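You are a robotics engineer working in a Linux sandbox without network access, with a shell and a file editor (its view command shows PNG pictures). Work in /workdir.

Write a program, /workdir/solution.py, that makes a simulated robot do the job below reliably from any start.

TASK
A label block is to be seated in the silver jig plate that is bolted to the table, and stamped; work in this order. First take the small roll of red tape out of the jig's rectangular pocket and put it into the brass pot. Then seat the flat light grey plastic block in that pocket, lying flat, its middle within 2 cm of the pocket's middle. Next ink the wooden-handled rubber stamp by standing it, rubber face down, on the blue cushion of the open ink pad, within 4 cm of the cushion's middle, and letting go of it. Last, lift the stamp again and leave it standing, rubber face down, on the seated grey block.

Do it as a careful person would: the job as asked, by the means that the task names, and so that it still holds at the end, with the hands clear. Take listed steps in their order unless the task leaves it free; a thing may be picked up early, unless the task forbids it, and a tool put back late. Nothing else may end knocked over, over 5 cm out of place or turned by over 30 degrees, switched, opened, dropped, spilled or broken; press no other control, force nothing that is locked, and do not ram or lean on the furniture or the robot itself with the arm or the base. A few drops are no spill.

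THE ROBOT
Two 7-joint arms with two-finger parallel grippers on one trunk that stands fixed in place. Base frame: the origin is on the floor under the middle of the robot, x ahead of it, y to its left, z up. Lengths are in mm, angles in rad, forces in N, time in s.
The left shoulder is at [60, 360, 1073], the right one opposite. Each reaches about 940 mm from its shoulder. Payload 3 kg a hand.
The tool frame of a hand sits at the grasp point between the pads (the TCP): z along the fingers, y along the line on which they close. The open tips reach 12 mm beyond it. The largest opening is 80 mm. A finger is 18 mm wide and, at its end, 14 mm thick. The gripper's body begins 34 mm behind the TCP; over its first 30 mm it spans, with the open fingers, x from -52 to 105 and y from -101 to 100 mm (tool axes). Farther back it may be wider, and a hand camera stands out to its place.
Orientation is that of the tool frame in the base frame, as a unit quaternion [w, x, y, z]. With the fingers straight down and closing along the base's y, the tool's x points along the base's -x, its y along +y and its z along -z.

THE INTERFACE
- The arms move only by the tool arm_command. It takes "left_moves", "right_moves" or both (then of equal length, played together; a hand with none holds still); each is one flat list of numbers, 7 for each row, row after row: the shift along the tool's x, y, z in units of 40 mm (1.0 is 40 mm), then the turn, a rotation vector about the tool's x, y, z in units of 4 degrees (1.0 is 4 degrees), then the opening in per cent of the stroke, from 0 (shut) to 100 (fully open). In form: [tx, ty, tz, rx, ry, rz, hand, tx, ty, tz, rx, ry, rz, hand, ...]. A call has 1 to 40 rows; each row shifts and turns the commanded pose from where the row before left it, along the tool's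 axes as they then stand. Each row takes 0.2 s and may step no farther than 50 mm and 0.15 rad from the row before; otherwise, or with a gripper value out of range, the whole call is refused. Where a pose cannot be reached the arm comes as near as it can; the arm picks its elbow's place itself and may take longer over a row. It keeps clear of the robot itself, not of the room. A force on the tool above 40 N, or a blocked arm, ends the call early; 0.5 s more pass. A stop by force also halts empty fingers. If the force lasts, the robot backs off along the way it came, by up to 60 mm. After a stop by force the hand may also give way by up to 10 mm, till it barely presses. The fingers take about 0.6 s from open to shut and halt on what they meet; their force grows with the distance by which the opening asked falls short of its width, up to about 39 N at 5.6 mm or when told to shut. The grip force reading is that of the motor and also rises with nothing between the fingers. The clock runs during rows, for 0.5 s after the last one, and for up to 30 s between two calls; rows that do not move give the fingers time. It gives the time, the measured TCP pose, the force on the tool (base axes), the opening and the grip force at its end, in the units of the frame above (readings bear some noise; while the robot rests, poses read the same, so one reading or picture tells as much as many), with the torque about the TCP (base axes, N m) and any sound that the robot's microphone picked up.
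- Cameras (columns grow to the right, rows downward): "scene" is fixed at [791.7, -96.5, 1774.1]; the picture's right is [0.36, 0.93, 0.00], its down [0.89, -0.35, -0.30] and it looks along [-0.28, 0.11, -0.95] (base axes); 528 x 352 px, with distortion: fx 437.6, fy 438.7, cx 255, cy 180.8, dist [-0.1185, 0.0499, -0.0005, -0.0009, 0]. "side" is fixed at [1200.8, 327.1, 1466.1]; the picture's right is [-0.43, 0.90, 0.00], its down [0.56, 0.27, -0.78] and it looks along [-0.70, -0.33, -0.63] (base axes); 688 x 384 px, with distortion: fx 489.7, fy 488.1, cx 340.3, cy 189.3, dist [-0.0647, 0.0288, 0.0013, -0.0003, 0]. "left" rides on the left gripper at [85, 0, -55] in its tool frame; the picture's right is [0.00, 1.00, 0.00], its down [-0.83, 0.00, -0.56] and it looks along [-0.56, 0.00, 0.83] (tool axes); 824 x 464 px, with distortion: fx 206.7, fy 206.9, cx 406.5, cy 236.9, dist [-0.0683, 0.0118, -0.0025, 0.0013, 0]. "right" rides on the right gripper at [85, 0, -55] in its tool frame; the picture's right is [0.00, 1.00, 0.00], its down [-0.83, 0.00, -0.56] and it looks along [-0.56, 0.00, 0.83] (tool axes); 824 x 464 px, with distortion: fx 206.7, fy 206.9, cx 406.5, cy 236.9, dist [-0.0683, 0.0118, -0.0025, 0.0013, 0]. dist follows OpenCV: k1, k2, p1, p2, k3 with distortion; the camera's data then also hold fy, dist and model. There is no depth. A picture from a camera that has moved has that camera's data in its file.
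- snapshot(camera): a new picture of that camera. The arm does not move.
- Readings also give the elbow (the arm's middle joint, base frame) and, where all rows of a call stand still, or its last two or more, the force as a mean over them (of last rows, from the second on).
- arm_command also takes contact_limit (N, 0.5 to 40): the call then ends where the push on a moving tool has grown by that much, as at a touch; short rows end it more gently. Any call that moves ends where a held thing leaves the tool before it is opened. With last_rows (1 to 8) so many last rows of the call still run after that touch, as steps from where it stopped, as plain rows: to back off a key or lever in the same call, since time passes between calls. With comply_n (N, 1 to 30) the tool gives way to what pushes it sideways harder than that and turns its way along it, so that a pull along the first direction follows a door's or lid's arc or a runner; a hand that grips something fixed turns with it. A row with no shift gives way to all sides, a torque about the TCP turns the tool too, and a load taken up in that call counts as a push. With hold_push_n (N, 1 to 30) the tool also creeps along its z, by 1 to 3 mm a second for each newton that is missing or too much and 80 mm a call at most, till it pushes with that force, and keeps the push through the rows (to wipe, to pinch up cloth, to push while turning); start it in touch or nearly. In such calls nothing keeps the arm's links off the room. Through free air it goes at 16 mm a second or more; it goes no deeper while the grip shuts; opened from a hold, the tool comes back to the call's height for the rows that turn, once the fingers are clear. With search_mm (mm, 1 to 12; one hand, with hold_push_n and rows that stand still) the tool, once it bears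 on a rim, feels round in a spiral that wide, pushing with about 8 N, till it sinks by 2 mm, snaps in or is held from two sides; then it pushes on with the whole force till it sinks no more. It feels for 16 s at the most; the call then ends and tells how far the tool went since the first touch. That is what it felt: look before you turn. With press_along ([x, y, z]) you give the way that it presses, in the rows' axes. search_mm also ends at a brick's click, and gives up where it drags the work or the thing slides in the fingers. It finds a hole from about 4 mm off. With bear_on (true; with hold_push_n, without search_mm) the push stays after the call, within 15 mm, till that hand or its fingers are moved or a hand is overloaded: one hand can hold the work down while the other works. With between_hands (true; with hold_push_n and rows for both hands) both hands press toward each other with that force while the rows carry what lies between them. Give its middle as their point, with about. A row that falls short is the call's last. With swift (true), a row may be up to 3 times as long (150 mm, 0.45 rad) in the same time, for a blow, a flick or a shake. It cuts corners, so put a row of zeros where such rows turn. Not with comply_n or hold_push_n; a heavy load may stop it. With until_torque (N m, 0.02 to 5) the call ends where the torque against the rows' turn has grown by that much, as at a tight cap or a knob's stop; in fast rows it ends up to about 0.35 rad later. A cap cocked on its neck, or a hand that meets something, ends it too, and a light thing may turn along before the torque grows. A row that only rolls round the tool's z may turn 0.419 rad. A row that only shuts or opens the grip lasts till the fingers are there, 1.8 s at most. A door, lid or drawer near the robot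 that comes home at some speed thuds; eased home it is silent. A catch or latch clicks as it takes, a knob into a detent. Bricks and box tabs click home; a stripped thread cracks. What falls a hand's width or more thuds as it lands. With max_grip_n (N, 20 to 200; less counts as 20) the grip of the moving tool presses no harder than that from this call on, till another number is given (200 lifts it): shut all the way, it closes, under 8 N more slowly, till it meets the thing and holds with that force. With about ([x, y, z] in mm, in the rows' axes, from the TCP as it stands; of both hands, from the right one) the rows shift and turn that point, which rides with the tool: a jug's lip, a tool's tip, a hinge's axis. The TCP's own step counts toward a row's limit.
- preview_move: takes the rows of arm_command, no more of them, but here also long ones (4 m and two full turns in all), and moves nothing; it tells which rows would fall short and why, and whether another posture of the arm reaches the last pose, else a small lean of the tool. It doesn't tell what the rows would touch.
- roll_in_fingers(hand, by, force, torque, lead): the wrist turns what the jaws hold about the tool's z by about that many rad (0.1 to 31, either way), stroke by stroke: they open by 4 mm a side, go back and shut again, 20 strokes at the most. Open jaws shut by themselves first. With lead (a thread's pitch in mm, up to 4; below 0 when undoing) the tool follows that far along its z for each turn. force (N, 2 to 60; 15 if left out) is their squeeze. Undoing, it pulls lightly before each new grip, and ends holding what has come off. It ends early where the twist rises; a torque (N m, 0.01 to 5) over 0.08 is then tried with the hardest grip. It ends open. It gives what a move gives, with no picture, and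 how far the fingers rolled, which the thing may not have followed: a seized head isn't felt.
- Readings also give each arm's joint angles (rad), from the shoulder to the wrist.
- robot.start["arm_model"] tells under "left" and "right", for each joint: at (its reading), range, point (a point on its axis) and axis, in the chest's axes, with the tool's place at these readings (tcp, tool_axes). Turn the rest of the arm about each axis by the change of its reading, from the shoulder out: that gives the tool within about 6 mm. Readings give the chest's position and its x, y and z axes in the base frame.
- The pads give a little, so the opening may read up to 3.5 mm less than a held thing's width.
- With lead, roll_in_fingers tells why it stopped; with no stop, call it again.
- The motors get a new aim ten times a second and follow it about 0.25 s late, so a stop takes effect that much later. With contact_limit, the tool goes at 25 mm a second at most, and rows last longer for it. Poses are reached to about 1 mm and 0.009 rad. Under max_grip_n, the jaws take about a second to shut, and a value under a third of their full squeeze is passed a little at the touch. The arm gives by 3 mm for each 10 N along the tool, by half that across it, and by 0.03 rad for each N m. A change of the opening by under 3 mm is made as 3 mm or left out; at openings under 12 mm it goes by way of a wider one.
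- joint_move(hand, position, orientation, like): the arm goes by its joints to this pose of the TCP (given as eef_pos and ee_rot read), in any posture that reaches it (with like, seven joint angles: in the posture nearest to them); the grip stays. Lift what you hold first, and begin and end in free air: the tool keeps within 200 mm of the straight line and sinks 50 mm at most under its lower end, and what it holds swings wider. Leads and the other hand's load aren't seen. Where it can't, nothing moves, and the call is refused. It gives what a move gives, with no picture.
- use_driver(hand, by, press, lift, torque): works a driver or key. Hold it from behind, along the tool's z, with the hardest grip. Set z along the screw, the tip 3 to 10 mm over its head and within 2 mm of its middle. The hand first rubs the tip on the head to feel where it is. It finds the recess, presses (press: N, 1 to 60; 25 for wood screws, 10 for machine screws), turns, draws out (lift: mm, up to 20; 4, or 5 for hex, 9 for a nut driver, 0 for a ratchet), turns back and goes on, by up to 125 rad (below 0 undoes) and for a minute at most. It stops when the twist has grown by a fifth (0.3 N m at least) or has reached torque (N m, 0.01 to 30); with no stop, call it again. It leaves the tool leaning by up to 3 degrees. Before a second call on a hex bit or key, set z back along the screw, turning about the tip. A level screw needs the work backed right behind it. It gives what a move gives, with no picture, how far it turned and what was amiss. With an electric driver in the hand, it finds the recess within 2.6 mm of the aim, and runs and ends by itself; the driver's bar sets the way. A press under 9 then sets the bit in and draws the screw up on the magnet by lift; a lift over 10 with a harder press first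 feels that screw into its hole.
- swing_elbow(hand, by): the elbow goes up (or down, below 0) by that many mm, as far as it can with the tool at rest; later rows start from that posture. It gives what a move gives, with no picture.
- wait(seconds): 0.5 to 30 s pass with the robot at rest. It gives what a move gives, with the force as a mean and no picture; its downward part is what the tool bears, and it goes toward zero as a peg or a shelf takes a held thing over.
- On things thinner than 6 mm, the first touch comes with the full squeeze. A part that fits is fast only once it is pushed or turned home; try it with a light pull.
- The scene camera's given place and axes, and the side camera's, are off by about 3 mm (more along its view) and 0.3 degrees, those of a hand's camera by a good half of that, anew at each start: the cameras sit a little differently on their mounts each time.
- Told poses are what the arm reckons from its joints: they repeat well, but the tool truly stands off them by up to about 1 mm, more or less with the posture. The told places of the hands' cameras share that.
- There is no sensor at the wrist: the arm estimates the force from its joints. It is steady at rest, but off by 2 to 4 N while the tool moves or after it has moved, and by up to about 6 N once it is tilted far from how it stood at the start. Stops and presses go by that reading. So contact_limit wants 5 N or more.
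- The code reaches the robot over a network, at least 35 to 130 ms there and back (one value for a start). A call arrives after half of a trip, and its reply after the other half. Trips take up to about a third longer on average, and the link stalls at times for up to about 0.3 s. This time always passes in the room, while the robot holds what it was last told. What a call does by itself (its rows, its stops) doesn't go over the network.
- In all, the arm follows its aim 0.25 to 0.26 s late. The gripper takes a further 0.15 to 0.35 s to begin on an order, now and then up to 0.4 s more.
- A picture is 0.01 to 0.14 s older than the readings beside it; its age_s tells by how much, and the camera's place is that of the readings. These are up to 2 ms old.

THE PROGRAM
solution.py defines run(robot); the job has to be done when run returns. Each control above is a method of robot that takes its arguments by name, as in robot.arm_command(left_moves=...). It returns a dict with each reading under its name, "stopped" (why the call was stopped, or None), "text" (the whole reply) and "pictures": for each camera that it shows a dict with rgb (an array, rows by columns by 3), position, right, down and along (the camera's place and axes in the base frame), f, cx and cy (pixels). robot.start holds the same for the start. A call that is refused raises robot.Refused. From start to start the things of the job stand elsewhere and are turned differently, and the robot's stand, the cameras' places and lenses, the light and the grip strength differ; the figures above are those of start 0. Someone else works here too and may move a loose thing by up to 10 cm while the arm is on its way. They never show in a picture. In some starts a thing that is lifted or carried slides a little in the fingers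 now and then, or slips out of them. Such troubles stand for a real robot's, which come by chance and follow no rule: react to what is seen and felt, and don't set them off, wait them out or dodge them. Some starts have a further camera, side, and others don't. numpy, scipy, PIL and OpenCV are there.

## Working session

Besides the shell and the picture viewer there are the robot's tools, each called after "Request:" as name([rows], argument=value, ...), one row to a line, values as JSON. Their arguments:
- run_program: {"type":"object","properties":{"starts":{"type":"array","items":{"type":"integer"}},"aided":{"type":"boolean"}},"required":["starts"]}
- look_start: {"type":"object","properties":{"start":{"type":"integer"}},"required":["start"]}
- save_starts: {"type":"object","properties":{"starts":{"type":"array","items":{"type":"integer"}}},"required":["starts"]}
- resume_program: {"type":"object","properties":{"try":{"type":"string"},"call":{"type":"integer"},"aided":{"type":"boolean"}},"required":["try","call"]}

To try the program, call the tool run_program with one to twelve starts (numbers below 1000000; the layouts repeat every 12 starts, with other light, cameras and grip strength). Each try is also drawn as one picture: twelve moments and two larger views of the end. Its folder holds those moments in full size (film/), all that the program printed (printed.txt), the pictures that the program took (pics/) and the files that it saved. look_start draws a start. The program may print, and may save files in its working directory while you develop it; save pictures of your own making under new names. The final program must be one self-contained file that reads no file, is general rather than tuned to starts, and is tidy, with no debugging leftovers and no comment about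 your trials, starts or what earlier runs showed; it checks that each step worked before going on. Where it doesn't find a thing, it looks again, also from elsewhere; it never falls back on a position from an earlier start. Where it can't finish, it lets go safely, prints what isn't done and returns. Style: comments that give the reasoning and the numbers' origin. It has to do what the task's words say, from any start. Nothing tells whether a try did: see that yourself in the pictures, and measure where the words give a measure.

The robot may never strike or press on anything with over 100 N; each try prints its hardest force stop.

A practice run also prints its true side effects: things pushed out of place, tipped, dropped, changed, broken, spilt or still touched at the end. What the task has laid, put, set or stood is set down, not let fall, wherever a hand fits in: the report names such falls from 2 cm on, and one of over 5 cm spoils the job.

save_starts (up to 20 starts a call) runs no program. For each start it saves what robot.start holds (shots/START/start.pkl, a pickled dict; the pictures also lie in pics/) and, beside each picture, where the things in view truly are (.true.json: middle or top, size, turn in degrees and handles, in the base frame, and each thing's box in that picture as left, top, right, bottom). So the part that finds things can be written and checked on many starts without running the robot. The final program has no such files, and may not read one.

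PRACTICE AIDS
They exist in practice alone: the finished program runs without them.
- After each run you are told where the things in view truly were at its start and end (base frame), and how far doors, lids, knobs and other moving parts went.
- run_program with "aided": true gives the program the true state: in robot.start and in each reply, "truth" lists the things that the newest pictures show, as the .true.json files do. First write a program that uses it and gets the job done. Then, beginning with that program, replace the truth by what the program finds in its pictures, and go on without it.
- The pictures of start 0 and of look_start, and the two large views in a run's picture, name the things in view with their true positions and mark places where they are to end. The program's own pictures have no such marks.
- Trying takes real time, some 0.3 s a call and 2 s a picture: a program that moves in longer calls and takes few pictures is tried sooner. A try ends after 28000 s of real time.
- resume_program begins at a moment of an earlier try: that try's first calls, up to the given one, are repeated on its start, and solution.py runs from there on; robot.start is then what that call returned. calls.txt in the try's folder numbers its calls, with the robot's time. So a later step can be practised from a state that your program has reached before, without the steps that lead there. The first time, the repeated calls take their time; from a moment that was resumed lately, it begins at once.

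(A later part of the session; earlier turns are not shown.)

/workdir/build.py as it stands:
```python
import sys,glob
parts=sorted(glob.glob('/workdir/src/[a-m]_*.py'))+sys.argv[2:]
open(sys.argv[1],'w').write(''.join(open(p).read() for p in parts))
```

```bash
cd /workdir; sed -n 1,300p src/f_job.py
```

```text
# ---------------------------------------------------------------- the job

class Job:
    def __init__(self, robot):
        self.robot, self.bench = robot, Bench()
        self.things = self.bench.things
        self.arms = [Arm(robot, 'right'), Arm(robot, 'left')]
        self.busy = None  # the arm that is out over the bench
        self.seated = self.inked = False

    # -- getting about and looking

    def travel(self, arm, poses):
        """Bring one arm to the first of these poses, in a posture that is good for the others too.

        The other arm is put out of the way first.  Along straight paths the elbow drifts,
        so an empty hand that would end up awkwardly rises and goes by its joints instead.
        """
        if self.busy is not arm:
            self.retire()
        self.busy = arm
        path, all_round = route(arm, self.bench, poses, spare=float(not arm.held)), self.bench.all_round()
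        if not arm.held and not (path and arm.drift(path, all_round) < max(abs(arm.joints[2]) + 0.1, 0.8)):
            # The poses may have shifted a little since they were planned.
            joints = arm.posture_for(poses, all_round) or arm.posture_for(poses, all_round, spare=0.4)
            if not joints:
                arm.fail(poses[0], 'no posture leads there')
            self.rise(arm)
            arm.swing(arm.aloft(poses[0]), joints)
            path = route(arm, self.bench, poses)
        if not path:
            arm.fail(poses[0], 'no way leads there')
        arm.preview(path + poses[1:2])
        arm.move(*path)

    def rise(self, arm):
        """Up to where a move by the joints is safe.  If a joint's stop is in the way, the
        hand rights itself or turns as it goes; failing that, 220 mm over the bench has to do."""
        tops = [arm.aloft(pose_at(arm.pose[:3], arm.pose[3] + spin, *lean * arm.pose[4:]))
                for spin, lean in itertools.product((0, 45, -45), (1.0, 0.5, 0.0))]
        path = next(filter(None, (route(arm, self.bench, [top]) for top in tops)), None)
        arm.send(arm.rows(path or paths(arm, self.bench, tops[0])[0], 45.0, 7.0))
        if arm.pose[2] < TABLE + 220:
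            raise Setback(f'the {arm.side} arm cannot rise')

    def retire(self):
        """The busy arm goes off to its own side, above the cabinet and out of the scene camera's way."""
        if self.busy:
            arm, inward = self.busy, self.bench.inward
            place = arm.shoulder + 400 * heading(inward + 42 * arm.sign)
            self.travel(arm, [arm.wound(pose_at((place[0], place[1], 1150.0), inward + 20 * arm.sign))])
            self.busy = None

    def scene(self):
        picture = self.robot.snapshot(camera='scene')['pictures']['scene']
        return View(picture, [part for arm in self.arms for part in arm.body()])

    def begin(self):
        """Get the arms out of the picture, then chart the bench."""
        self.bench.find_top(self.scene())
        for self.busy in self.arms:
            self.busy.set_gap(STROKE)
            self.busy.calibrate()
            self.retire()
        views = [self.scene()] + [arm.view() for arm in self.arms]
        self.bench.find_top(views[0], views[1:])
        self.bench.update(views[0], NAMES)
        self.bench.chart_fixtures(views, [arm.shoulder for arm in self.arms])

    def survey(self):
        """Find the things anew; what the scene camera misses, the hands look for."""
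        self.retire()
        bench = self.bench
        # The jig is bolted down, and on the jig the block can't be told from afar.
        settled = ['jig'] + ['block'] * self.block_on_jig()
        wanted = [name for name in NAMES if name not in self.things or name not in settled]
        missing = bench.update(self.scene(), wanted, ['block'], within=np.inf)
        self.seated &= self.block_on_jig()
        left = heading(bench.inward + 90)
        middle = bench.edge - left * (bench.edge @ left) + 130 * heading(bench.inward)
        places = [self.things[name].at for name in (*missing, 'pot', 'jig') if name in self.things]
        for place in places + [middle + offset * left for offset in (0, 250, -250, 500, -500)]:
            if missing and on_map(bench.top, place):
                with contextlib.suppress(Setback):
                    arm = self.view_from_above((*place[:2], TABLE), 240.0)
                    missing = bench.update(arm.view(), missing, within=np.inf)
        if missing:
            raise Setback(f'the {" and the ".join(missing)} cannot be found')

    def block_on_jig(self):
        jig, block = self.things.get('jig'), self.things.get('block')
        return bool(jig and block and jig.covers(block.at, JIG))

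    def look(self, arm, *wanted):
        """Refresh what the hand's camera shows.  What is wanted and not there
        may have been moved, so it is looked for by the scene camera and from higher up."""
        view = arm.view()
        others = ['pad', 'pot', 'stamp'] + ['tape'] * (not self.bench.tape_in_pot())
        if arm.held:
            others = [name for name in others if name != arm.held.name]
            arm.check_hold(view)
        missing = self.bench.update(view, wanted, others)
        if missing:
            missing = self.bench.update(self.scene(), missing)
        if missing and arm.slack(shifted(arm.pose, 70 * UP)) > 5:
            arm.move(shifted(arm.pose, 70 * UP))
            view = arm.view()
            missing = self.bench.update(view, missing)
        if missing:
            raise Setback(f'the {" and the ".join(missing)} is not where it was')
        return view

    def choose(self, options, gap, but=(), arms=None, lift=0.0, then=lambda pose, note: []):
        """The cheapest option that an arm gets down to from `lift` above it, and on from,
        as a plan: (arm, poses, note), the poses being above it, at it, and what follows."""
        obstacles, all_round, options = self.bench.obstacles(but), self.bench.all_round(), list(options)
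        found = [(cost, arm, pose, note) for arm in arms or self.arms
                 for cost, pose, note in ranked(arm, arm.pose, options, gap, obstacles, spread=40.0)]
        for _, arm, pose, note in sorted(found, key=cost_of)[:30]:
            poses = [shifted(pose, lift * UP), pose, *then(pose, note)]
            if route(arm, self.bench, poses) if arm.held else arm.posture_for(poses, all_round):
                return arm, poses, note
        raise Setback('no pose of a hand is free and in reach')

    def view_from_above(self, point, height=190.0):
        """Bring a camera over a point; gives its arm."""
        arm, poses, _ = self.choose(views_from_above(point + height * UP), STROKE)
        self.travel(arm, poses)
        return arm

    def hover_over(self, plan, *needed):
        """Go above the planned pose and look; plan anew till the plan holds at close range."""
        arm, poses, note = plan()
        for _ in range(4):
            self.travel(arm, poses)
            self.look(arm, *needed)
            last, (arm, poses, note) = arm, plan()
            change = poses[0] - arm.pose
            if (arm is last and np.linalg.norm(change[:3]) < 20 and np.abs(change[3:]).max() < 10
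                    and route(arm, self.bench, poses)):
                arm.move(poses[0])
                return arm, poses[1], note
        raise Setback('things do not stay where they are')

    # -- the tape and the stamp: picking up and setting down

    def beneath(self, point):
        """The flat things in or on which a point is."""
        return [key for key, size in (('jig', JIG), ('pad', CUSHION), ('block', BLOCK))
                if self.things[key].covers(point, size)]

    def plan_transfer(self, name, grips, places, target):
        """The best (arm, poses, hold) for a grip after which there is also a place, or None."""
        thing = self.things[name]
        here = self.bench.obstacles(but=[name, *self.beneath(thing.at)])
        there = self.bench.obstacles(but=[name, *target])
        plans, best, grips = [], np.inf, list(grips(thing))
        for arm in self.arms:
            for cost, pose, held in ranked(arm, arm.pose, grips, opening_for(grips[0][2]), here, spread=np.inf):
                if cost > best + 10:
                    break
                for extra, end, _ in ranked(arm, pose, places(held), opening_for(held), there)[:4]:
                    best = min(best, cost + extra)
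                    plans.append((cost + extra, arm, pose, held, end))
        all_round = self.bench.all_round()
        for _, arm, pose, held, end in sorted(plans, key=cost_of)[:80]:
            above = shifted(pose, HOVER * UP)
            poses = [above, pose, above, shifted(end, HOVER * UP), end]
            if arm.posture_for(poses, all_round):
                return arm, poses, held
        return None

    def spots_toward(self, name, goal):
        """(cost, place) of bare places on the way to a goal, from which one arm can go on to it."""
        def stretch(arm, point, limit):  # 800 mm is the reach with a hand nearly upright, 880 leaning
            distance = apart(arm.shoulder, point)
            return 0.1 * max(distance - limit + 100, 0) + 100 * (distance > limit)

        start = self.things[name].at
        spots = [(0.05 * (apart(spot, start) + apart(spot, goal))
                  + min(stretch(arm, spot, 850) + stretch(arm, goal, 800 if name == 'tape' else 880)
                        for arm in self.arms), spot) for spot in self.bench.free_spots(name)]
        return sorted(spots, key=cost_of)[:40]

    def rests_for(self, thing, grips, spots):
        """(cost, pose) of the thing lying as it does on one of the spots, where a hand can give it one of the grips."""
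        obstacles = self.bench.obstacles(but=[thing.name])
        for (cost, spot), yaw in itertools.product(spots, range(0, 360, 30)):
            axes = turn('z', yaw) @ thing.axes
            body = np.vstack(SHAPES[thing.name]) @ axes.T
            low, high = body.min(axis=0), body.max(axis=0)
            rest = Thing(thing.name, spot - (*(low + high)[:2] / 2, low[2]), axes)
            costs = [option[0] for arm in self.arms for option in ranked(arm, arm.pose, grips(rest), STROKE, obstacles, 0.0)]
            if costs and (apart(rest.at, thing.at) > 40 or yaw and not thing.upright):
                yield cost + min(costs), rest

    def ways_for(self, name, goal, places):
        """(grips, places, what is at those places) for the tape or the stamp, the most direct first.

        Where it can't go to its goal in one grip (the tape lies flat, or no arm reaches both ends) it is
        stood on a bare place on the way.  Where it has fallen badly it is first laid somewhere better.
        """
        thing, at = self.things[name], self.things[goal].at
        spots = self.spots_toward(name, at)
        if name == 'stamp':
            grips = grips_on_standing_stamp if thing.upright else grips_on_lying_stamp
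            yield grips, places, self.beneath(at)
            yield grips, lambda held: places_on_bench(held, spots), []
        else:
            grips = grips_on_flat_tape if thing.upright else grips_on_standing_tape
            if not thing.upright:
                yield grips, places, [goal]
            yield grips, lambda held: places_on_edge(held, spots), []
        if grips is not grips_on_standing_stamp:
            rests = list(self.rests_for(thing, grips, spots[::2]))
            yield grips_anyhow, lambda held: places_like(held, rests), []

    def transfer(self, name, goal, places):
        """Take the tape or the stamp a step toward its goal."""
        def plan():
            for grips, way, target in self.ways_for(name, goal, places):
                found = self.plan_transfer(name, grips, way, target)
                if found:
                    return found[0], found[1], (found[2], way, target)
            raise Setback(f'no hand can take the {name} on')

        arm, pose, (held, way, target) = self.hover_over(plan, name)
        self.pick(arm, pose, held)
        self.set_down(arm, way, target)
        self.look(arm, name)

    def pick(self, arm, pose, held):
        arm.set_gap(opening_for(held))
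        if arm.feel(pose, 10.0):
            arm.fail(pose, f'it met something on its way down to the {held.name}')
        arm.set_gap(0.0)
        if abs(arm.gap - grip_width(held)) > 6:
            arm.set_gap(opening_for(held))
            raise Setback(f'the fingers did not close on the {held.name}')
        arm.held = held
        arm.move(shifted(arm.pose, 20 * UP), step=10.0)

    def set_down(self, arm, places, target):
        name = arm.held.name
        # Over the pot the tape has to clear the rim; elsewhere it is kept close to where it goes.
        height = POT_HEIGHT + 12 if 'pot' in target else 25.0
        needed = [key for key in target if key in ('pot', 'pad')]

        def plan():
            return self.choose(places(arm.held), opening_for(arm.held), [name, *target], [arm], height)

        for _ in range(3):
            _, pose, _ = self.hover_over(plan, *needed)
            arm.feel(shifted(pose, -6 * UP))
            if arm.pose[2] < pose[2] + 7:
                break
            arm.shunned.append(pose)
            arm.move(shifted(pose, height * UP), step=15.0)
        else:
            raise Setback(f'the {name} catches on something on its way down')
        held, arm.held = arm.held, None
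        self.things[name] = in_room(held, arm.pose)
        self.things[name].doubt = 8.0
        arm.set_gap(arm.gap + 7 if 'pot' in target else opening_for(held))
        arm.move(shifted(arm.pose, max(height, HOVER) * UP), step=15.0)

    # -- the block

    def ways_into_pocket(self):
        """(cost, hand, poses) for laying the block in, from before the jig or from behind it.

        A slope of 45 degrees lets it down most gently; the wrist's stop or the bench may ask for more.
        """
        jig, obstacles = self.things['jig'], self.bench.obstacles(but=['block'], with_top=True)
        forward = self.bench.inward + wrap(jig.yaw + 90 - self.bench.inward, 180)
        for arm, side, about, slope in itertools.product(self.arms, (1, -1), (0, 180), (45, 54, 62)):
            hand = Scoop(arm, side, forward + about, slope)
            # The pocket is 4 mm wider than the block: its far edge goes down 3.5 mm from the wall.
            poses = hand.laying(jig.at + POCKET[2] * UP - 1.5 * hand.forward)
            if (min(obstacles.clearance(placed(HAND, pose)) for pose in poses) > 5
                    and arm.posture_for(poses, obstacles)):
                yield (about / 6 + slope - 45 + 10 * (side != arm.sign)
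                       + max(40 - arm.slack(poses[0]), 0)), hand, poses

    def slides_to(self, goal, obstacles):
        """The first leg of a free way for the block: straight, or else along the edge first.  Or None."""
        block, left = self.things['block'], heading(self.bench.inward + 90)
        corner = Thing('block', block.at + left * ((goal.at - block.at) @ left), goal.axes)
        face = SHAPES['block'][0] * (1, 1, 0)

        def room(start, end):
            return [obstacles.clearance(face @ turn('z', start.yaw + share * wrap(end.yaw - start.yaw)).T
                                        + (start.at + share * (end.at - start.at)) * (1, 1, 0))
                    for share in np.linspace(0, 1, 9)]

        for legs in ([block, goal], [block, corner, goal]):
            rooms = [value for start, end in zip(legs, legs[1:]) for value in room(start, end)]
            if rooms[-1] > 0 and min(rooms) >= min(rooms[0], 10) - CELL - 0.5:  # no tighter than it lies now
                return max(12 - rooms[-1], 0) + 10 * len(legs), legs[1]
```

```bash
cd /workdir; sed -n 301,540p src/f_job.py; cat src/z_debug.py
```

```text
        return None

    def station(self):
        """Where on the front edge the block is to overhang, so that one arm gets it from there into the
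        pocket.  Gives where to slide it next, and the hand and its poses for laying it."""
        bench, block = self.bench, self.things['block']
        obstacles, all_round = bench.obstacles(but=['block']), bench.all_round()
        axes = turn('z', block.yaw + wrap(bench.inward + 90 - block.yaw, 180))
        foot = block.at + heading(bench.inward) * (BLOCK[1] / 2 - Scoop.OVERHANG - bench.from_edge(block.at))
        foot[2] = TABLE
        ways, options = list(self.ways_into_pocket()), []
        for offset in range(-400, 410, 10):
            goal = Thing('block', foot + offset * heading(bench.inward + 90), axes)
            leg = on_map(bench.top, goal.at + 60 * heading(bench.inward)) and self.slides_to(goal, obstacles)
            for cost, hand, laying in ways if leg else []:
                arm = hand.arm
                taking = Scoop(arm, hand.side, bench.inward, 25).taking(goal.at)
                slack = min(arm.slack(pose) for pose in taking)
                if slack > 15 and obstacles.clearance(placed(hand_points(40), taking[4])) > obstacles.margin:
                    options.append((cost + leg[0] + 0.1 * abs(offset) + 0.2 * max(80 - slack, 0)
                                    + 60 * sum(apart(taking[0], pose) < 40 for pose in arm.shunned),
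                                    leg[1], hand, laying, taking))
        for _, goal, hand, laying, taking in sorted(options, key=cost_of)[:60]:
            if hand.arm.posture_for(taking + laying, all_round):
                return goal, hand, laying
        raise Setback('the block has no free way to the edge')

    def press(self, goal, spot, angles=range(0, 360, 30)):
        """Bring both fingertips down on the block, so that they can go on with it to a goal.
        Gives the arm, and its pose for the block at the goal."""
        def plan():
            block, obstacles = self.things['block'], self.bench.obstacles(but=['block', 'jig'])
            options = []
            for cost, pose, gap in presses_on(block, spot, angles):
                change = hand_for(in_hand(block, pose), goal.at, goal.axes) - pose
                change[3] = wrap(change[3])
                if min(obstacles.clearance(placed(hand_points(gap), pose + share * change))
                       for share in np.linspace(0, 1, 6)) > obstacles.margin:
                    options.append((cost, pose, (gap, change)))
            return self.choose(options, 40, ['block', 'jig'], lift=HOVER, then=lambda pose, note: [pose + note[1]])

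        arm, pose, (gap, change) = self.hover_over(plan, *['block'] * (not self.block_on_jig()))
        arm.set_gap(gap)
        arm.move(shifted(pose, 25 * UP))
        if not arm.feel(pose_at((*pose[:2], min(pose[2], pose[2] + change[2]) - 5), *pose[3:])):
            del self.things['block']
            raise Setback('the fingers did not meet the block')
        return arm, pose + change

    def rub(self, arm, *poses):
        """From a touch, go through the poses on the level and lift off.  Aiming 2.5 mm lower makes the
        arm press with about 7 N; the pads hold the block better than the bench or the jig does, so it
        goes along.  A stop by force only cuts this short, since the block is checked afterwards."""
        level = [pose_at((*pose[:2], arm.pose[2] - 2.5), *pose[3:]) for pose in (arm.pose, *poses)]
        stopped = arm.send(arm.rows(level, 5.0, 3.0))
        if stopped and 'blocked' in stopped:
            arm.fail(poses[-1], stopped)
        arm.move(shifted(arm.pose, 30 * UP), step=15.0)

    def bring_block_to_edge(self):
        """The block is as wide as the hand opens and too flat to take from above,
        so it is drawn over the bench's edge to be taken by its faces."""
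        bench = self.bench
        for _ in range(8):
            block = self.things['block']
            above = block.at + max(30 - bench.from_edge(block.at), 0) * heading(bench.inward)
            view = self.look(self.view_from_above(above), 'block')
            block = self.things['block']
            if apart(block.at, above) > 40:  # it has been moved, and is seen aslant
                continue
            if not bench.fit_edge(view, block.at, 200.0, 25.0) and bench.from_edge(block.at) < 60:
                raise Setback('the edge of the bench is not in sight')
            goal, hand, laying = self.station()
            change = goal.at - block.at
            if (abs(bench.from_edge(block.at) + Scoop.OVERHANG - BLOCK[1] / 2) < 3
                    and np.linalg.norm(change) < 12 and abs(wrap(goal.yaw - block.yaw)) < 3):
                return hand, laying
            # The fingers press on the half that stays on the bench.
            arm, end = self.press(goal, (0.0, 8 * np.sign(goal.axes[:, 1] @ heading(bench.inward))))
            self.rub(arm, end)
            self.things['block'] = Thing('block', goal.at, goal.axes, doubt=15.0)
        raise Setback('the block does not follow the fingers')

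    def scoop(self, arm, side, laying):
        """Take the overhanging block by its faces.  The fingers slope by 25 degrees, which keeps
        the wrist above the bench; the lower one tips the block up to that slope before they shut."""
        block = self.things['block']
        hand = Scoop(arm, side, self.bench.inward + wrap(block.yaw + 90 - self.bench.inward, 180), 25)
        above, beside, before, under, grip, away = taking = hand.taking(block.at)
        arm.set_gap(40.0)
        self.travel(arm, taking + laying)
        arm.preview([beside, before, under, grip, away])
        arm.move(beside, before, step=20.0)
        taken = not arm.feel(under, 8.0) and not arm.feel(grip, 10.0)
        if taken:
            arm.set_gap(0.0)
            taken = abs(arm.gap - BLOCK[2]) < 4
        if not taken:
            arm.set_gap(40.0)
            arm.move(*[under] * (arm.pose[2] > under[2] + 8), before, beside, above, step=8.0)
            raise Setback('the fingers did not get hold of the block')
        arm.held = Thing('block', (0, BLOCK[2] / 2, TIP - Scoop.BITE + BLOCK[1] / 2), turn('x', 90))
        arm.move(away, step=10.0)

    def lay(self, arm, poses):
        _, down, *arc, out, away = poses
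        self.travel(arm, poses)
        arm.feel(shifted(down, -5 * UP))
        arm.held = None
        arm.set_gap(48.0)
        for pose in arc:
            arm.feel(pose)
        arm.move(shifted(arm.pose, (out - arc[-1])[:3]), step=4.0)
        arm.move(away, step=20.0)

    def fetch_block(self):
        jig = self.things['jig']
        if jig.doubt > 8:
            self.look(self.view_from_above(jig.at), 'jig')
        hand, laying = self.bring_block_to_edge()
        self.scoop(hand.arm, hand.side, laying)
        try:
            self.lay(hand.arm, laying)
        finally:
            if not hand.arm.held:  # laid or slipped: it counts as on the jig till it is seen or felt not to be
                self.things['block'] = self.pocket(self.things['block'])

    def pocket(self, block):
        """The block's pose when seated."""
        jig = self.things['jig']
        return Thing('block', jig.at + POCKET[2] * UP, turn('z', block.yaw + wrap(jig.yaw - block.yaw, 180)), 15.0)

    def settle_block(self):
        """Slide the block that lies on the jig till it sinks into the pocket, and feel that it has:
        the fingertips stand near opposite corners, and with an edge on the rim one is 4 mm higher."""
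        block = self.things['block'] = self.bench.find_on_jig(self.view_from_above(self.things['jig'].at).view())
        goal = self.pocket(block)
        arm, end = self.press(goal, (0.0, 0.0), (60, 120, 240, 300))
        # Sunk, and seen to be in place: the pocket leaves it 2 mm each way, and the picture errs by 3.
        self.seated = abs(arm.pose[2] - end[2]) < 2 and apart(block.at, goal.at) < 7
        if self.seated:
            arm.move(shifted(arm.pose, 30 * UP), step=15.0)
        else:  # to the pocket and round about it; once it has sunk, the fingers pass over it
            self.rub(arm, *[end + [*goal.axes @ (x, y, 0), twist, 0, 0] for x, y, twist in (
                (0, 0, 0), (0, 3, 0), (3, 3, 1.5), (3, -3, -1.5), (-3, -3, 1.5), (-3, 3, -1.5), (0, 0, 0))])
        self.things['block'] = goal

    # -- the whole

    def stands_on(self, base, size):
        """Whether the stamp stands there with its rubber, 32 mm wide, inside the edges."""
        stamp, base = self.things.get('stamp'), self.things.get(base)
        return bool(stamp and base and stamp.upright and base.covers(stamp.at, size, -14))

    def still_to_do(self):
        steps = (('putting the tape into the pot', self.bench.tape_in_pot()),
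                 ('seating the block in the jig', self.seated),
                 ('inking the stamp', self.inked),
                 ('standing the stamp on the block', self.seated and self.stands_on('block', BLOCK)))
        return [name for name, done in steps if not done]

    def step(self):
        """Do the next thing that is still to do."""
        things = self.things
        if not self.bench.tape_in_pot():
            self.transfer('tape', 'pot', lambda held: places_in_pot(held, things['pot']))
        elif not self.block_on_jig():
            self.fetch_block()
        elif not self.seated:
            self.settle_block()
        elif not self.inked:
            self.transfer('stamp', 'pad', lambda held: places_on_face(held, things['pad'], CUSHION))
            self.inked = self.stands_on('pad', CUSHION)
        else:
            self.transfer('stamp', 'block', lambda held: places_on_face(held, things['block'], BLOCK))

    def put_away(self, arm):
        """Set down what a hand still holds: the block where it came from, the others on a bare place."""
        name = arm.held.name
        if name == 'block':
            hand = Scoop(arm, 1 if arm.pose[5] < 0 else -1, self.bench.inward, 45)
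            self.lay(arm, hand.laying(self.things['block'].at + Scoop.OVERHANG * hand.forward))
        else:
            spots = sorted(((0.05 * apart(spot, arm.pose), spot) for spot in self.bench.free_spots(name)), key=cost_of)
            places = places_on_edge if name == 'tape' else places_on_bench
            self.set_down(arm, lambda held: places(held, spots[:40]), [])

    def back_off(self):
        """After a setback: set down what is still held, lift the hand clear and open it."""
        arm = self.busy
        if not arm:
            return
        for _ in range(2):
            if arm.held:
                with contextlib.suppress(Setback):
                    self.put_away(arm)
        if arm.held:  # no plan is left: straight down till it rests on something
            arm.send(arm.rows([pose_at((*arm.pose[:2], TABLE), *arm.pose[3:])], 4.0, 2.0), contact_limit=6.0)
            arm.held = None
            arm.set_gap(min(arm.gap + 15, STROKE))
        along = axes_of(arm.pose)[:, 2]
        out = shifted(arm.pose, -25 * along * (along[2] > -0.8))  # fingers that lie low may be under something
        arm.send(arm.rows([out, shifted(out, 60 * UP)], 15.0, 7.0))
        arm.set_gap(STROKE)


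def run(robot):
    job, unsure, setbacks = Job(robot), True, 0
    for _ in range(30):  # the job has seven steps; the rest is for setbacks
        try:
            if unsure:
                job.back_off()
                if not job.bench.fixtures:
                    job.begin()
                job.survey()
                if not job.still_to_do():
                    break
            job.step()
            setbacks = 0
            unsure = not job.still_to_do()  # the end is checked on a fresh look, with the hands away
        except Setback as setback:
            print(f'A setback: {setback}.')
            unsure, setbacks = True, setbacks + 1
            if setbacks == 10:
                break
        job.bench.margin = MARGIN if setbacks < 2 else TIGHT
    if setbacks:
        with contextlib.suppress(Setback):
            job.back_off()
    with contextlib.suppress(Setback):
        job.retire()
    left = job.still_to_do()
    print(f'Not done: {"; ".join(left)}.' if left else 'All done.')

# ======================= debug only
import time as _time, pickle as _pickle, builtins as _b
np.set_printoptions(precision=1, suppress=True, linewidth=220)
_TN = {'tape': 'insulating tape', 'pot': 'brass oil pot', 'block': 'plastic test coupon', 'jig': 'pocket of the coupon jig', 'stamp': 'rubber stamp', 'pad': 'ink pad'}
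_S = {'truth': [], 'n': 0, 't': 0, 'pics': [], 'calls': []}
def _true(name):
    for t in _S['truth'] or []:
        if t['name'] == _TN[name] and (('top' in t) == (name in ('jig', 'pad'))): return t
class _Robot:
    def __init__(s, robot): s.r = robot; s.start = robot.start; s.Refused = robot.Refused; _S['truth'] = robot.start.get('truth')
    def __getattr__(s, k):
        f = getattr(s.r, k)
        def g(**kw):
            r = f(**kw); _S['n'] += 1; _S['t'] = r.get('time_s', _S['t'])
            _S['calls'].append((_S['n'], k, kw, {q: v for q, v in r.items() if q.startswith(('left_', 'right_')) or q == 'stopped'}))
            if k == 'snapshot':
                _S['truth'] = r.get('truth'); _S['pic'] = r['pictures'][kw['camera']]
                _S['pics'].append((_S['n'], kw['camera'], _S['pic']['position'], {n: _true(n) for n in _TN}))
                for n in _TN:
                    t = _true(n)
                    if t:
                        c = np.array(t.get('centre', t.get('top'))); o = _S.get(n)
                        if o is None or np.linalg.norm(o - c) > 1.5: print(f"      true {n} {c} yaw {t['yaw']:.0f} tilt {t.get('tilt', 0):.0f}  [{_S['n']}]"); _S[n] = c
            if k == 'joint_move': print(f"      hop {kw['hand']} off {np.degrees(np.abs(np.array(r[kw['hand'] + '_joint angles']) - kw['like']).max()):.0f}")
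            if r.get('stopped') and 'as much as was asked' not in r['stopped']: print('      STOP', _S['n'], r['stopped'])
            if k == 'arm_command' and 'sound' in r['text'].lower(): print('      SOUND', _S['n'], [l for l in r['text'].split('\n') if 'sound' in l.lower()])
            return r
        return g
_update = Bench.update
def _upd(self, view, wanted, others=(), **k):
    old = dict(self.things); found = _update(self, view, wanted, others, **k); out = ''
    for n in NAMES:
        th = self.things.get(n)
        if th is not None and th is not old.get(n):
            t = _true(n); out += f' | {n}'
            if t:
                c = np.array(t.get('centre', t.get('top'))); mid = th.at + th.axes @ [0, 0, 39 if n == 'stamp' else 0]
                out += f" e{(mid - c)[:2]}" + (f" {wrap(th.yaw - t['yaw'], 180):.1f}d" if n not in ('pot', 'tape') else '')
            else: out += f' {th.at} {th.yaw:.0f}'
            out += f" ±{th.doubt:.0f}" + ('' if th.upright else ' LYING')
    print(f"    see[{_S['n']}]{out}", *(['MISSING', found] if found else []))
    return found
Bench.update = _upd
def _trace(cls, name):
    f = getattr(cls, name)
    def g(self, *a, **k):
        print(f"  > {name} [{_S['n']}] t={_S['t']:.0f}", *[x.side if isinstance(x, Arm) else x for x in a if isinstance(x, (str, np.ndarray, Arm, int))], *([a[1][1]] if name == 'lay' else [a[0].at, a[0].yaw] if name == 'press' else []))
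        return f(self, *a, **k)
    setattr(cls, name, g)
for _n in ('transfer', 'pick', 'set_down', 'press', 'scoop', 'lay', 'settle_block', 'survey', 'put_away'): _trace(Job, _n)
_ch = Arm.check_hold
def _check(self, view):
    h0 = self.held; _ch(self, view); h = self.held; t = _true(h.name); th = in_room(h, self.pose)
    e = th.at + th.axes @ [0, 0, 39 if h.name == 'stamp' else 0] - t['centre'] if t else None
    print(f"    hold {h.name}", f"moved {h.at - h0.at} {np.degrees(np.arcsin((h.axes @ h0.axes.T)[0, 2])):.1f}d" if h is not h0 else '', f"err {e} tilt {np.degrees(np.arccos(min(abs(th.axes[2, 2]), 1))):.0f} true {t and t['tilt']}")
Arm.check_hold = _check
_feel = Arm.feel
def _f(self, pose, force=6.0):
    r = _feel(self, pose, force)
    if r: print(f"    touch [{_S['n']}] short by {self.pose[:3] - pose[:3]}")
    return r
Arm.feel = _f
_move = Arm.move
def _m(self, *poses, **k):
    q = self.chain.follow(self.joints, [self.pose, *poses], Obstacles([(0, np.zeros(GRID.shape[:2]))], 0)) if len(poses) > 4 else None
    _move(self, *poses, **k)
    if q is not None and np.abs(q - self.joints).max() > 0.2: print('      MODEL', np.degrees(q).round(), np.degrees(self.joints).round())
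Arm.move = _m
_rub = Job.rub
def _r(self, arm, *poses):
    print(f"    rub dz {arm.pose[2] - poses[-1][2]:.1f} by {(poses[-1] - arm.pose)[[0, 1, 3]]}"); _rub(self, arm, *poses)
Job.rub = _r
_foj = Bench.find_on_jig
def _fj(self, view):
    th = _foj(self, view); t = _true('block'); j = self.things['jig']
    print('    on jig', j.local(th.at)[:2], round(wrap(th.yaw - j.yaw, 180), 1), 'err', t and (th.at - t['centre'])[:2]); return th
Bench.find_on_jig = _fj
_log = []
def print(*a):
    _log.append(' '.join(str(round(x, 1) if isinstance(x, float) else x)[:900] for x in a))
    if _log[-1][0] != ' ': _b.print(_log[-1][:150])
_run = run
def run(robot):
    try: _run(_Robot(robot))
    except Exception:
        import traceback; print(traceback.format_exc()[-900:])
    print('END t', _S['t'], 'calls', _S['n'], 'cpu', round(_time.process_time()))
    open('log.txt', 'w').write('\n'.join(_log) + '\n'); _pickle.dump(_S['pics'], open('pics.pkl', 'wb')); _pickle.dump(_S['calls'], open('calls.pkl', 'wb'))
```

```bash
cd /workdir; python3 build.py solution.py src/z_debug.py; cat mc.sh; cat lg.sh; (time python3 t_plan.py 0 1 2 3 4 5 > /tmp/a.txt 2>&1) 2>&1 | grep real & (python3 t_plan.py 6 7 8 9 10 11 > /tmp/b.txt 2>&1); wait; cat /tmp/a.txt /tmp/b.txt | cut -c1-260
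```

```text
#!/bin/bash
# mc.sh "seedsA" "seedsB"
A=""; for s in $1; do for l in 0 1 2 3 4 5 6 7 8 9 10 11; do A="$A $l:$s"; done; done
B=""; for s in $2; do for l in 0 1 2 3 4 5 6 7 8 9 10 11; do B="$B $l:$s"; done; done
export OMP_NUM_THREADS=1 OPENBLAS_NUM_THREADS=1
python3 t_plan.py $A > /tmp/pa.txt 2>&1 & sleep 3; python3 t_plan.py $B > /tmp/pb.txt 2>&1; wait
grep -c . /tmp/pa.txt /tmp/pb.txt; grep -h -v "trouble 0" /tmp/pa.txt /tmp/pb.txt | cut -c1-260
#!/bin/bash
# lg.sh run [pattern to drop]
tail -n +7 runs/$1/log.txt | grep -v -E "^    see\[[0-9]+\]$" | sed 's/stopped in row/row/; s/; the commanded pose.*//' | uniq | cut -c1-${2:-170}
real	1m6.023s
0:0 All done. tR tR sL sL  press 2 hops 3 rows 478 link 36 cpu 10 trouble 0 
1:0 All done. tR tR sL sL  press 2 hops 1 rows 510 link 37 cpu 11 trouble 0 
2:0 All done. tR tR sL sL  press 2 hops 4 rows 482 link 66 cpu 10 trouble 0 
3:0 All done. tR tR sR sR  press 2 hops 3 rows 498 link 61 cpu 9 trouble 0 
4:0 All done. tR tR tL sL sL  press 2 hops 5 rows 641 link 22 cpu 12 trouble 0 
5:0 All done. tR tR sR sR  press 2 hops 3 rows 570 link 31 cpu 10 trouble 0 
6:0 All done. tL tL sL sL  press 2 hops 4 rows 516 link 42 cpu 7 trouble 0 
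7:0 All done. tR tL sR sR  press 2 hops 3 rows 537 link 38 cpu 9 trouble 0 
8:0 All done. tR tR sR sL  press 2 hops 5 rows 442 link 50 cpu 8 trouble 0 
9:0 All done. tR tL sL sL  press 2 hops 2 rows 588 link 27 cpu 9 trouble 0 
10:0 All done. tR tR sL sL  press 2 hops 4 rows 494 link 30 cpu 13 trouble 0 
11:0 All done. tR tL sR sR  press 2 hops 2 rows 530 link 30 cpu 10 trouble 0 
```

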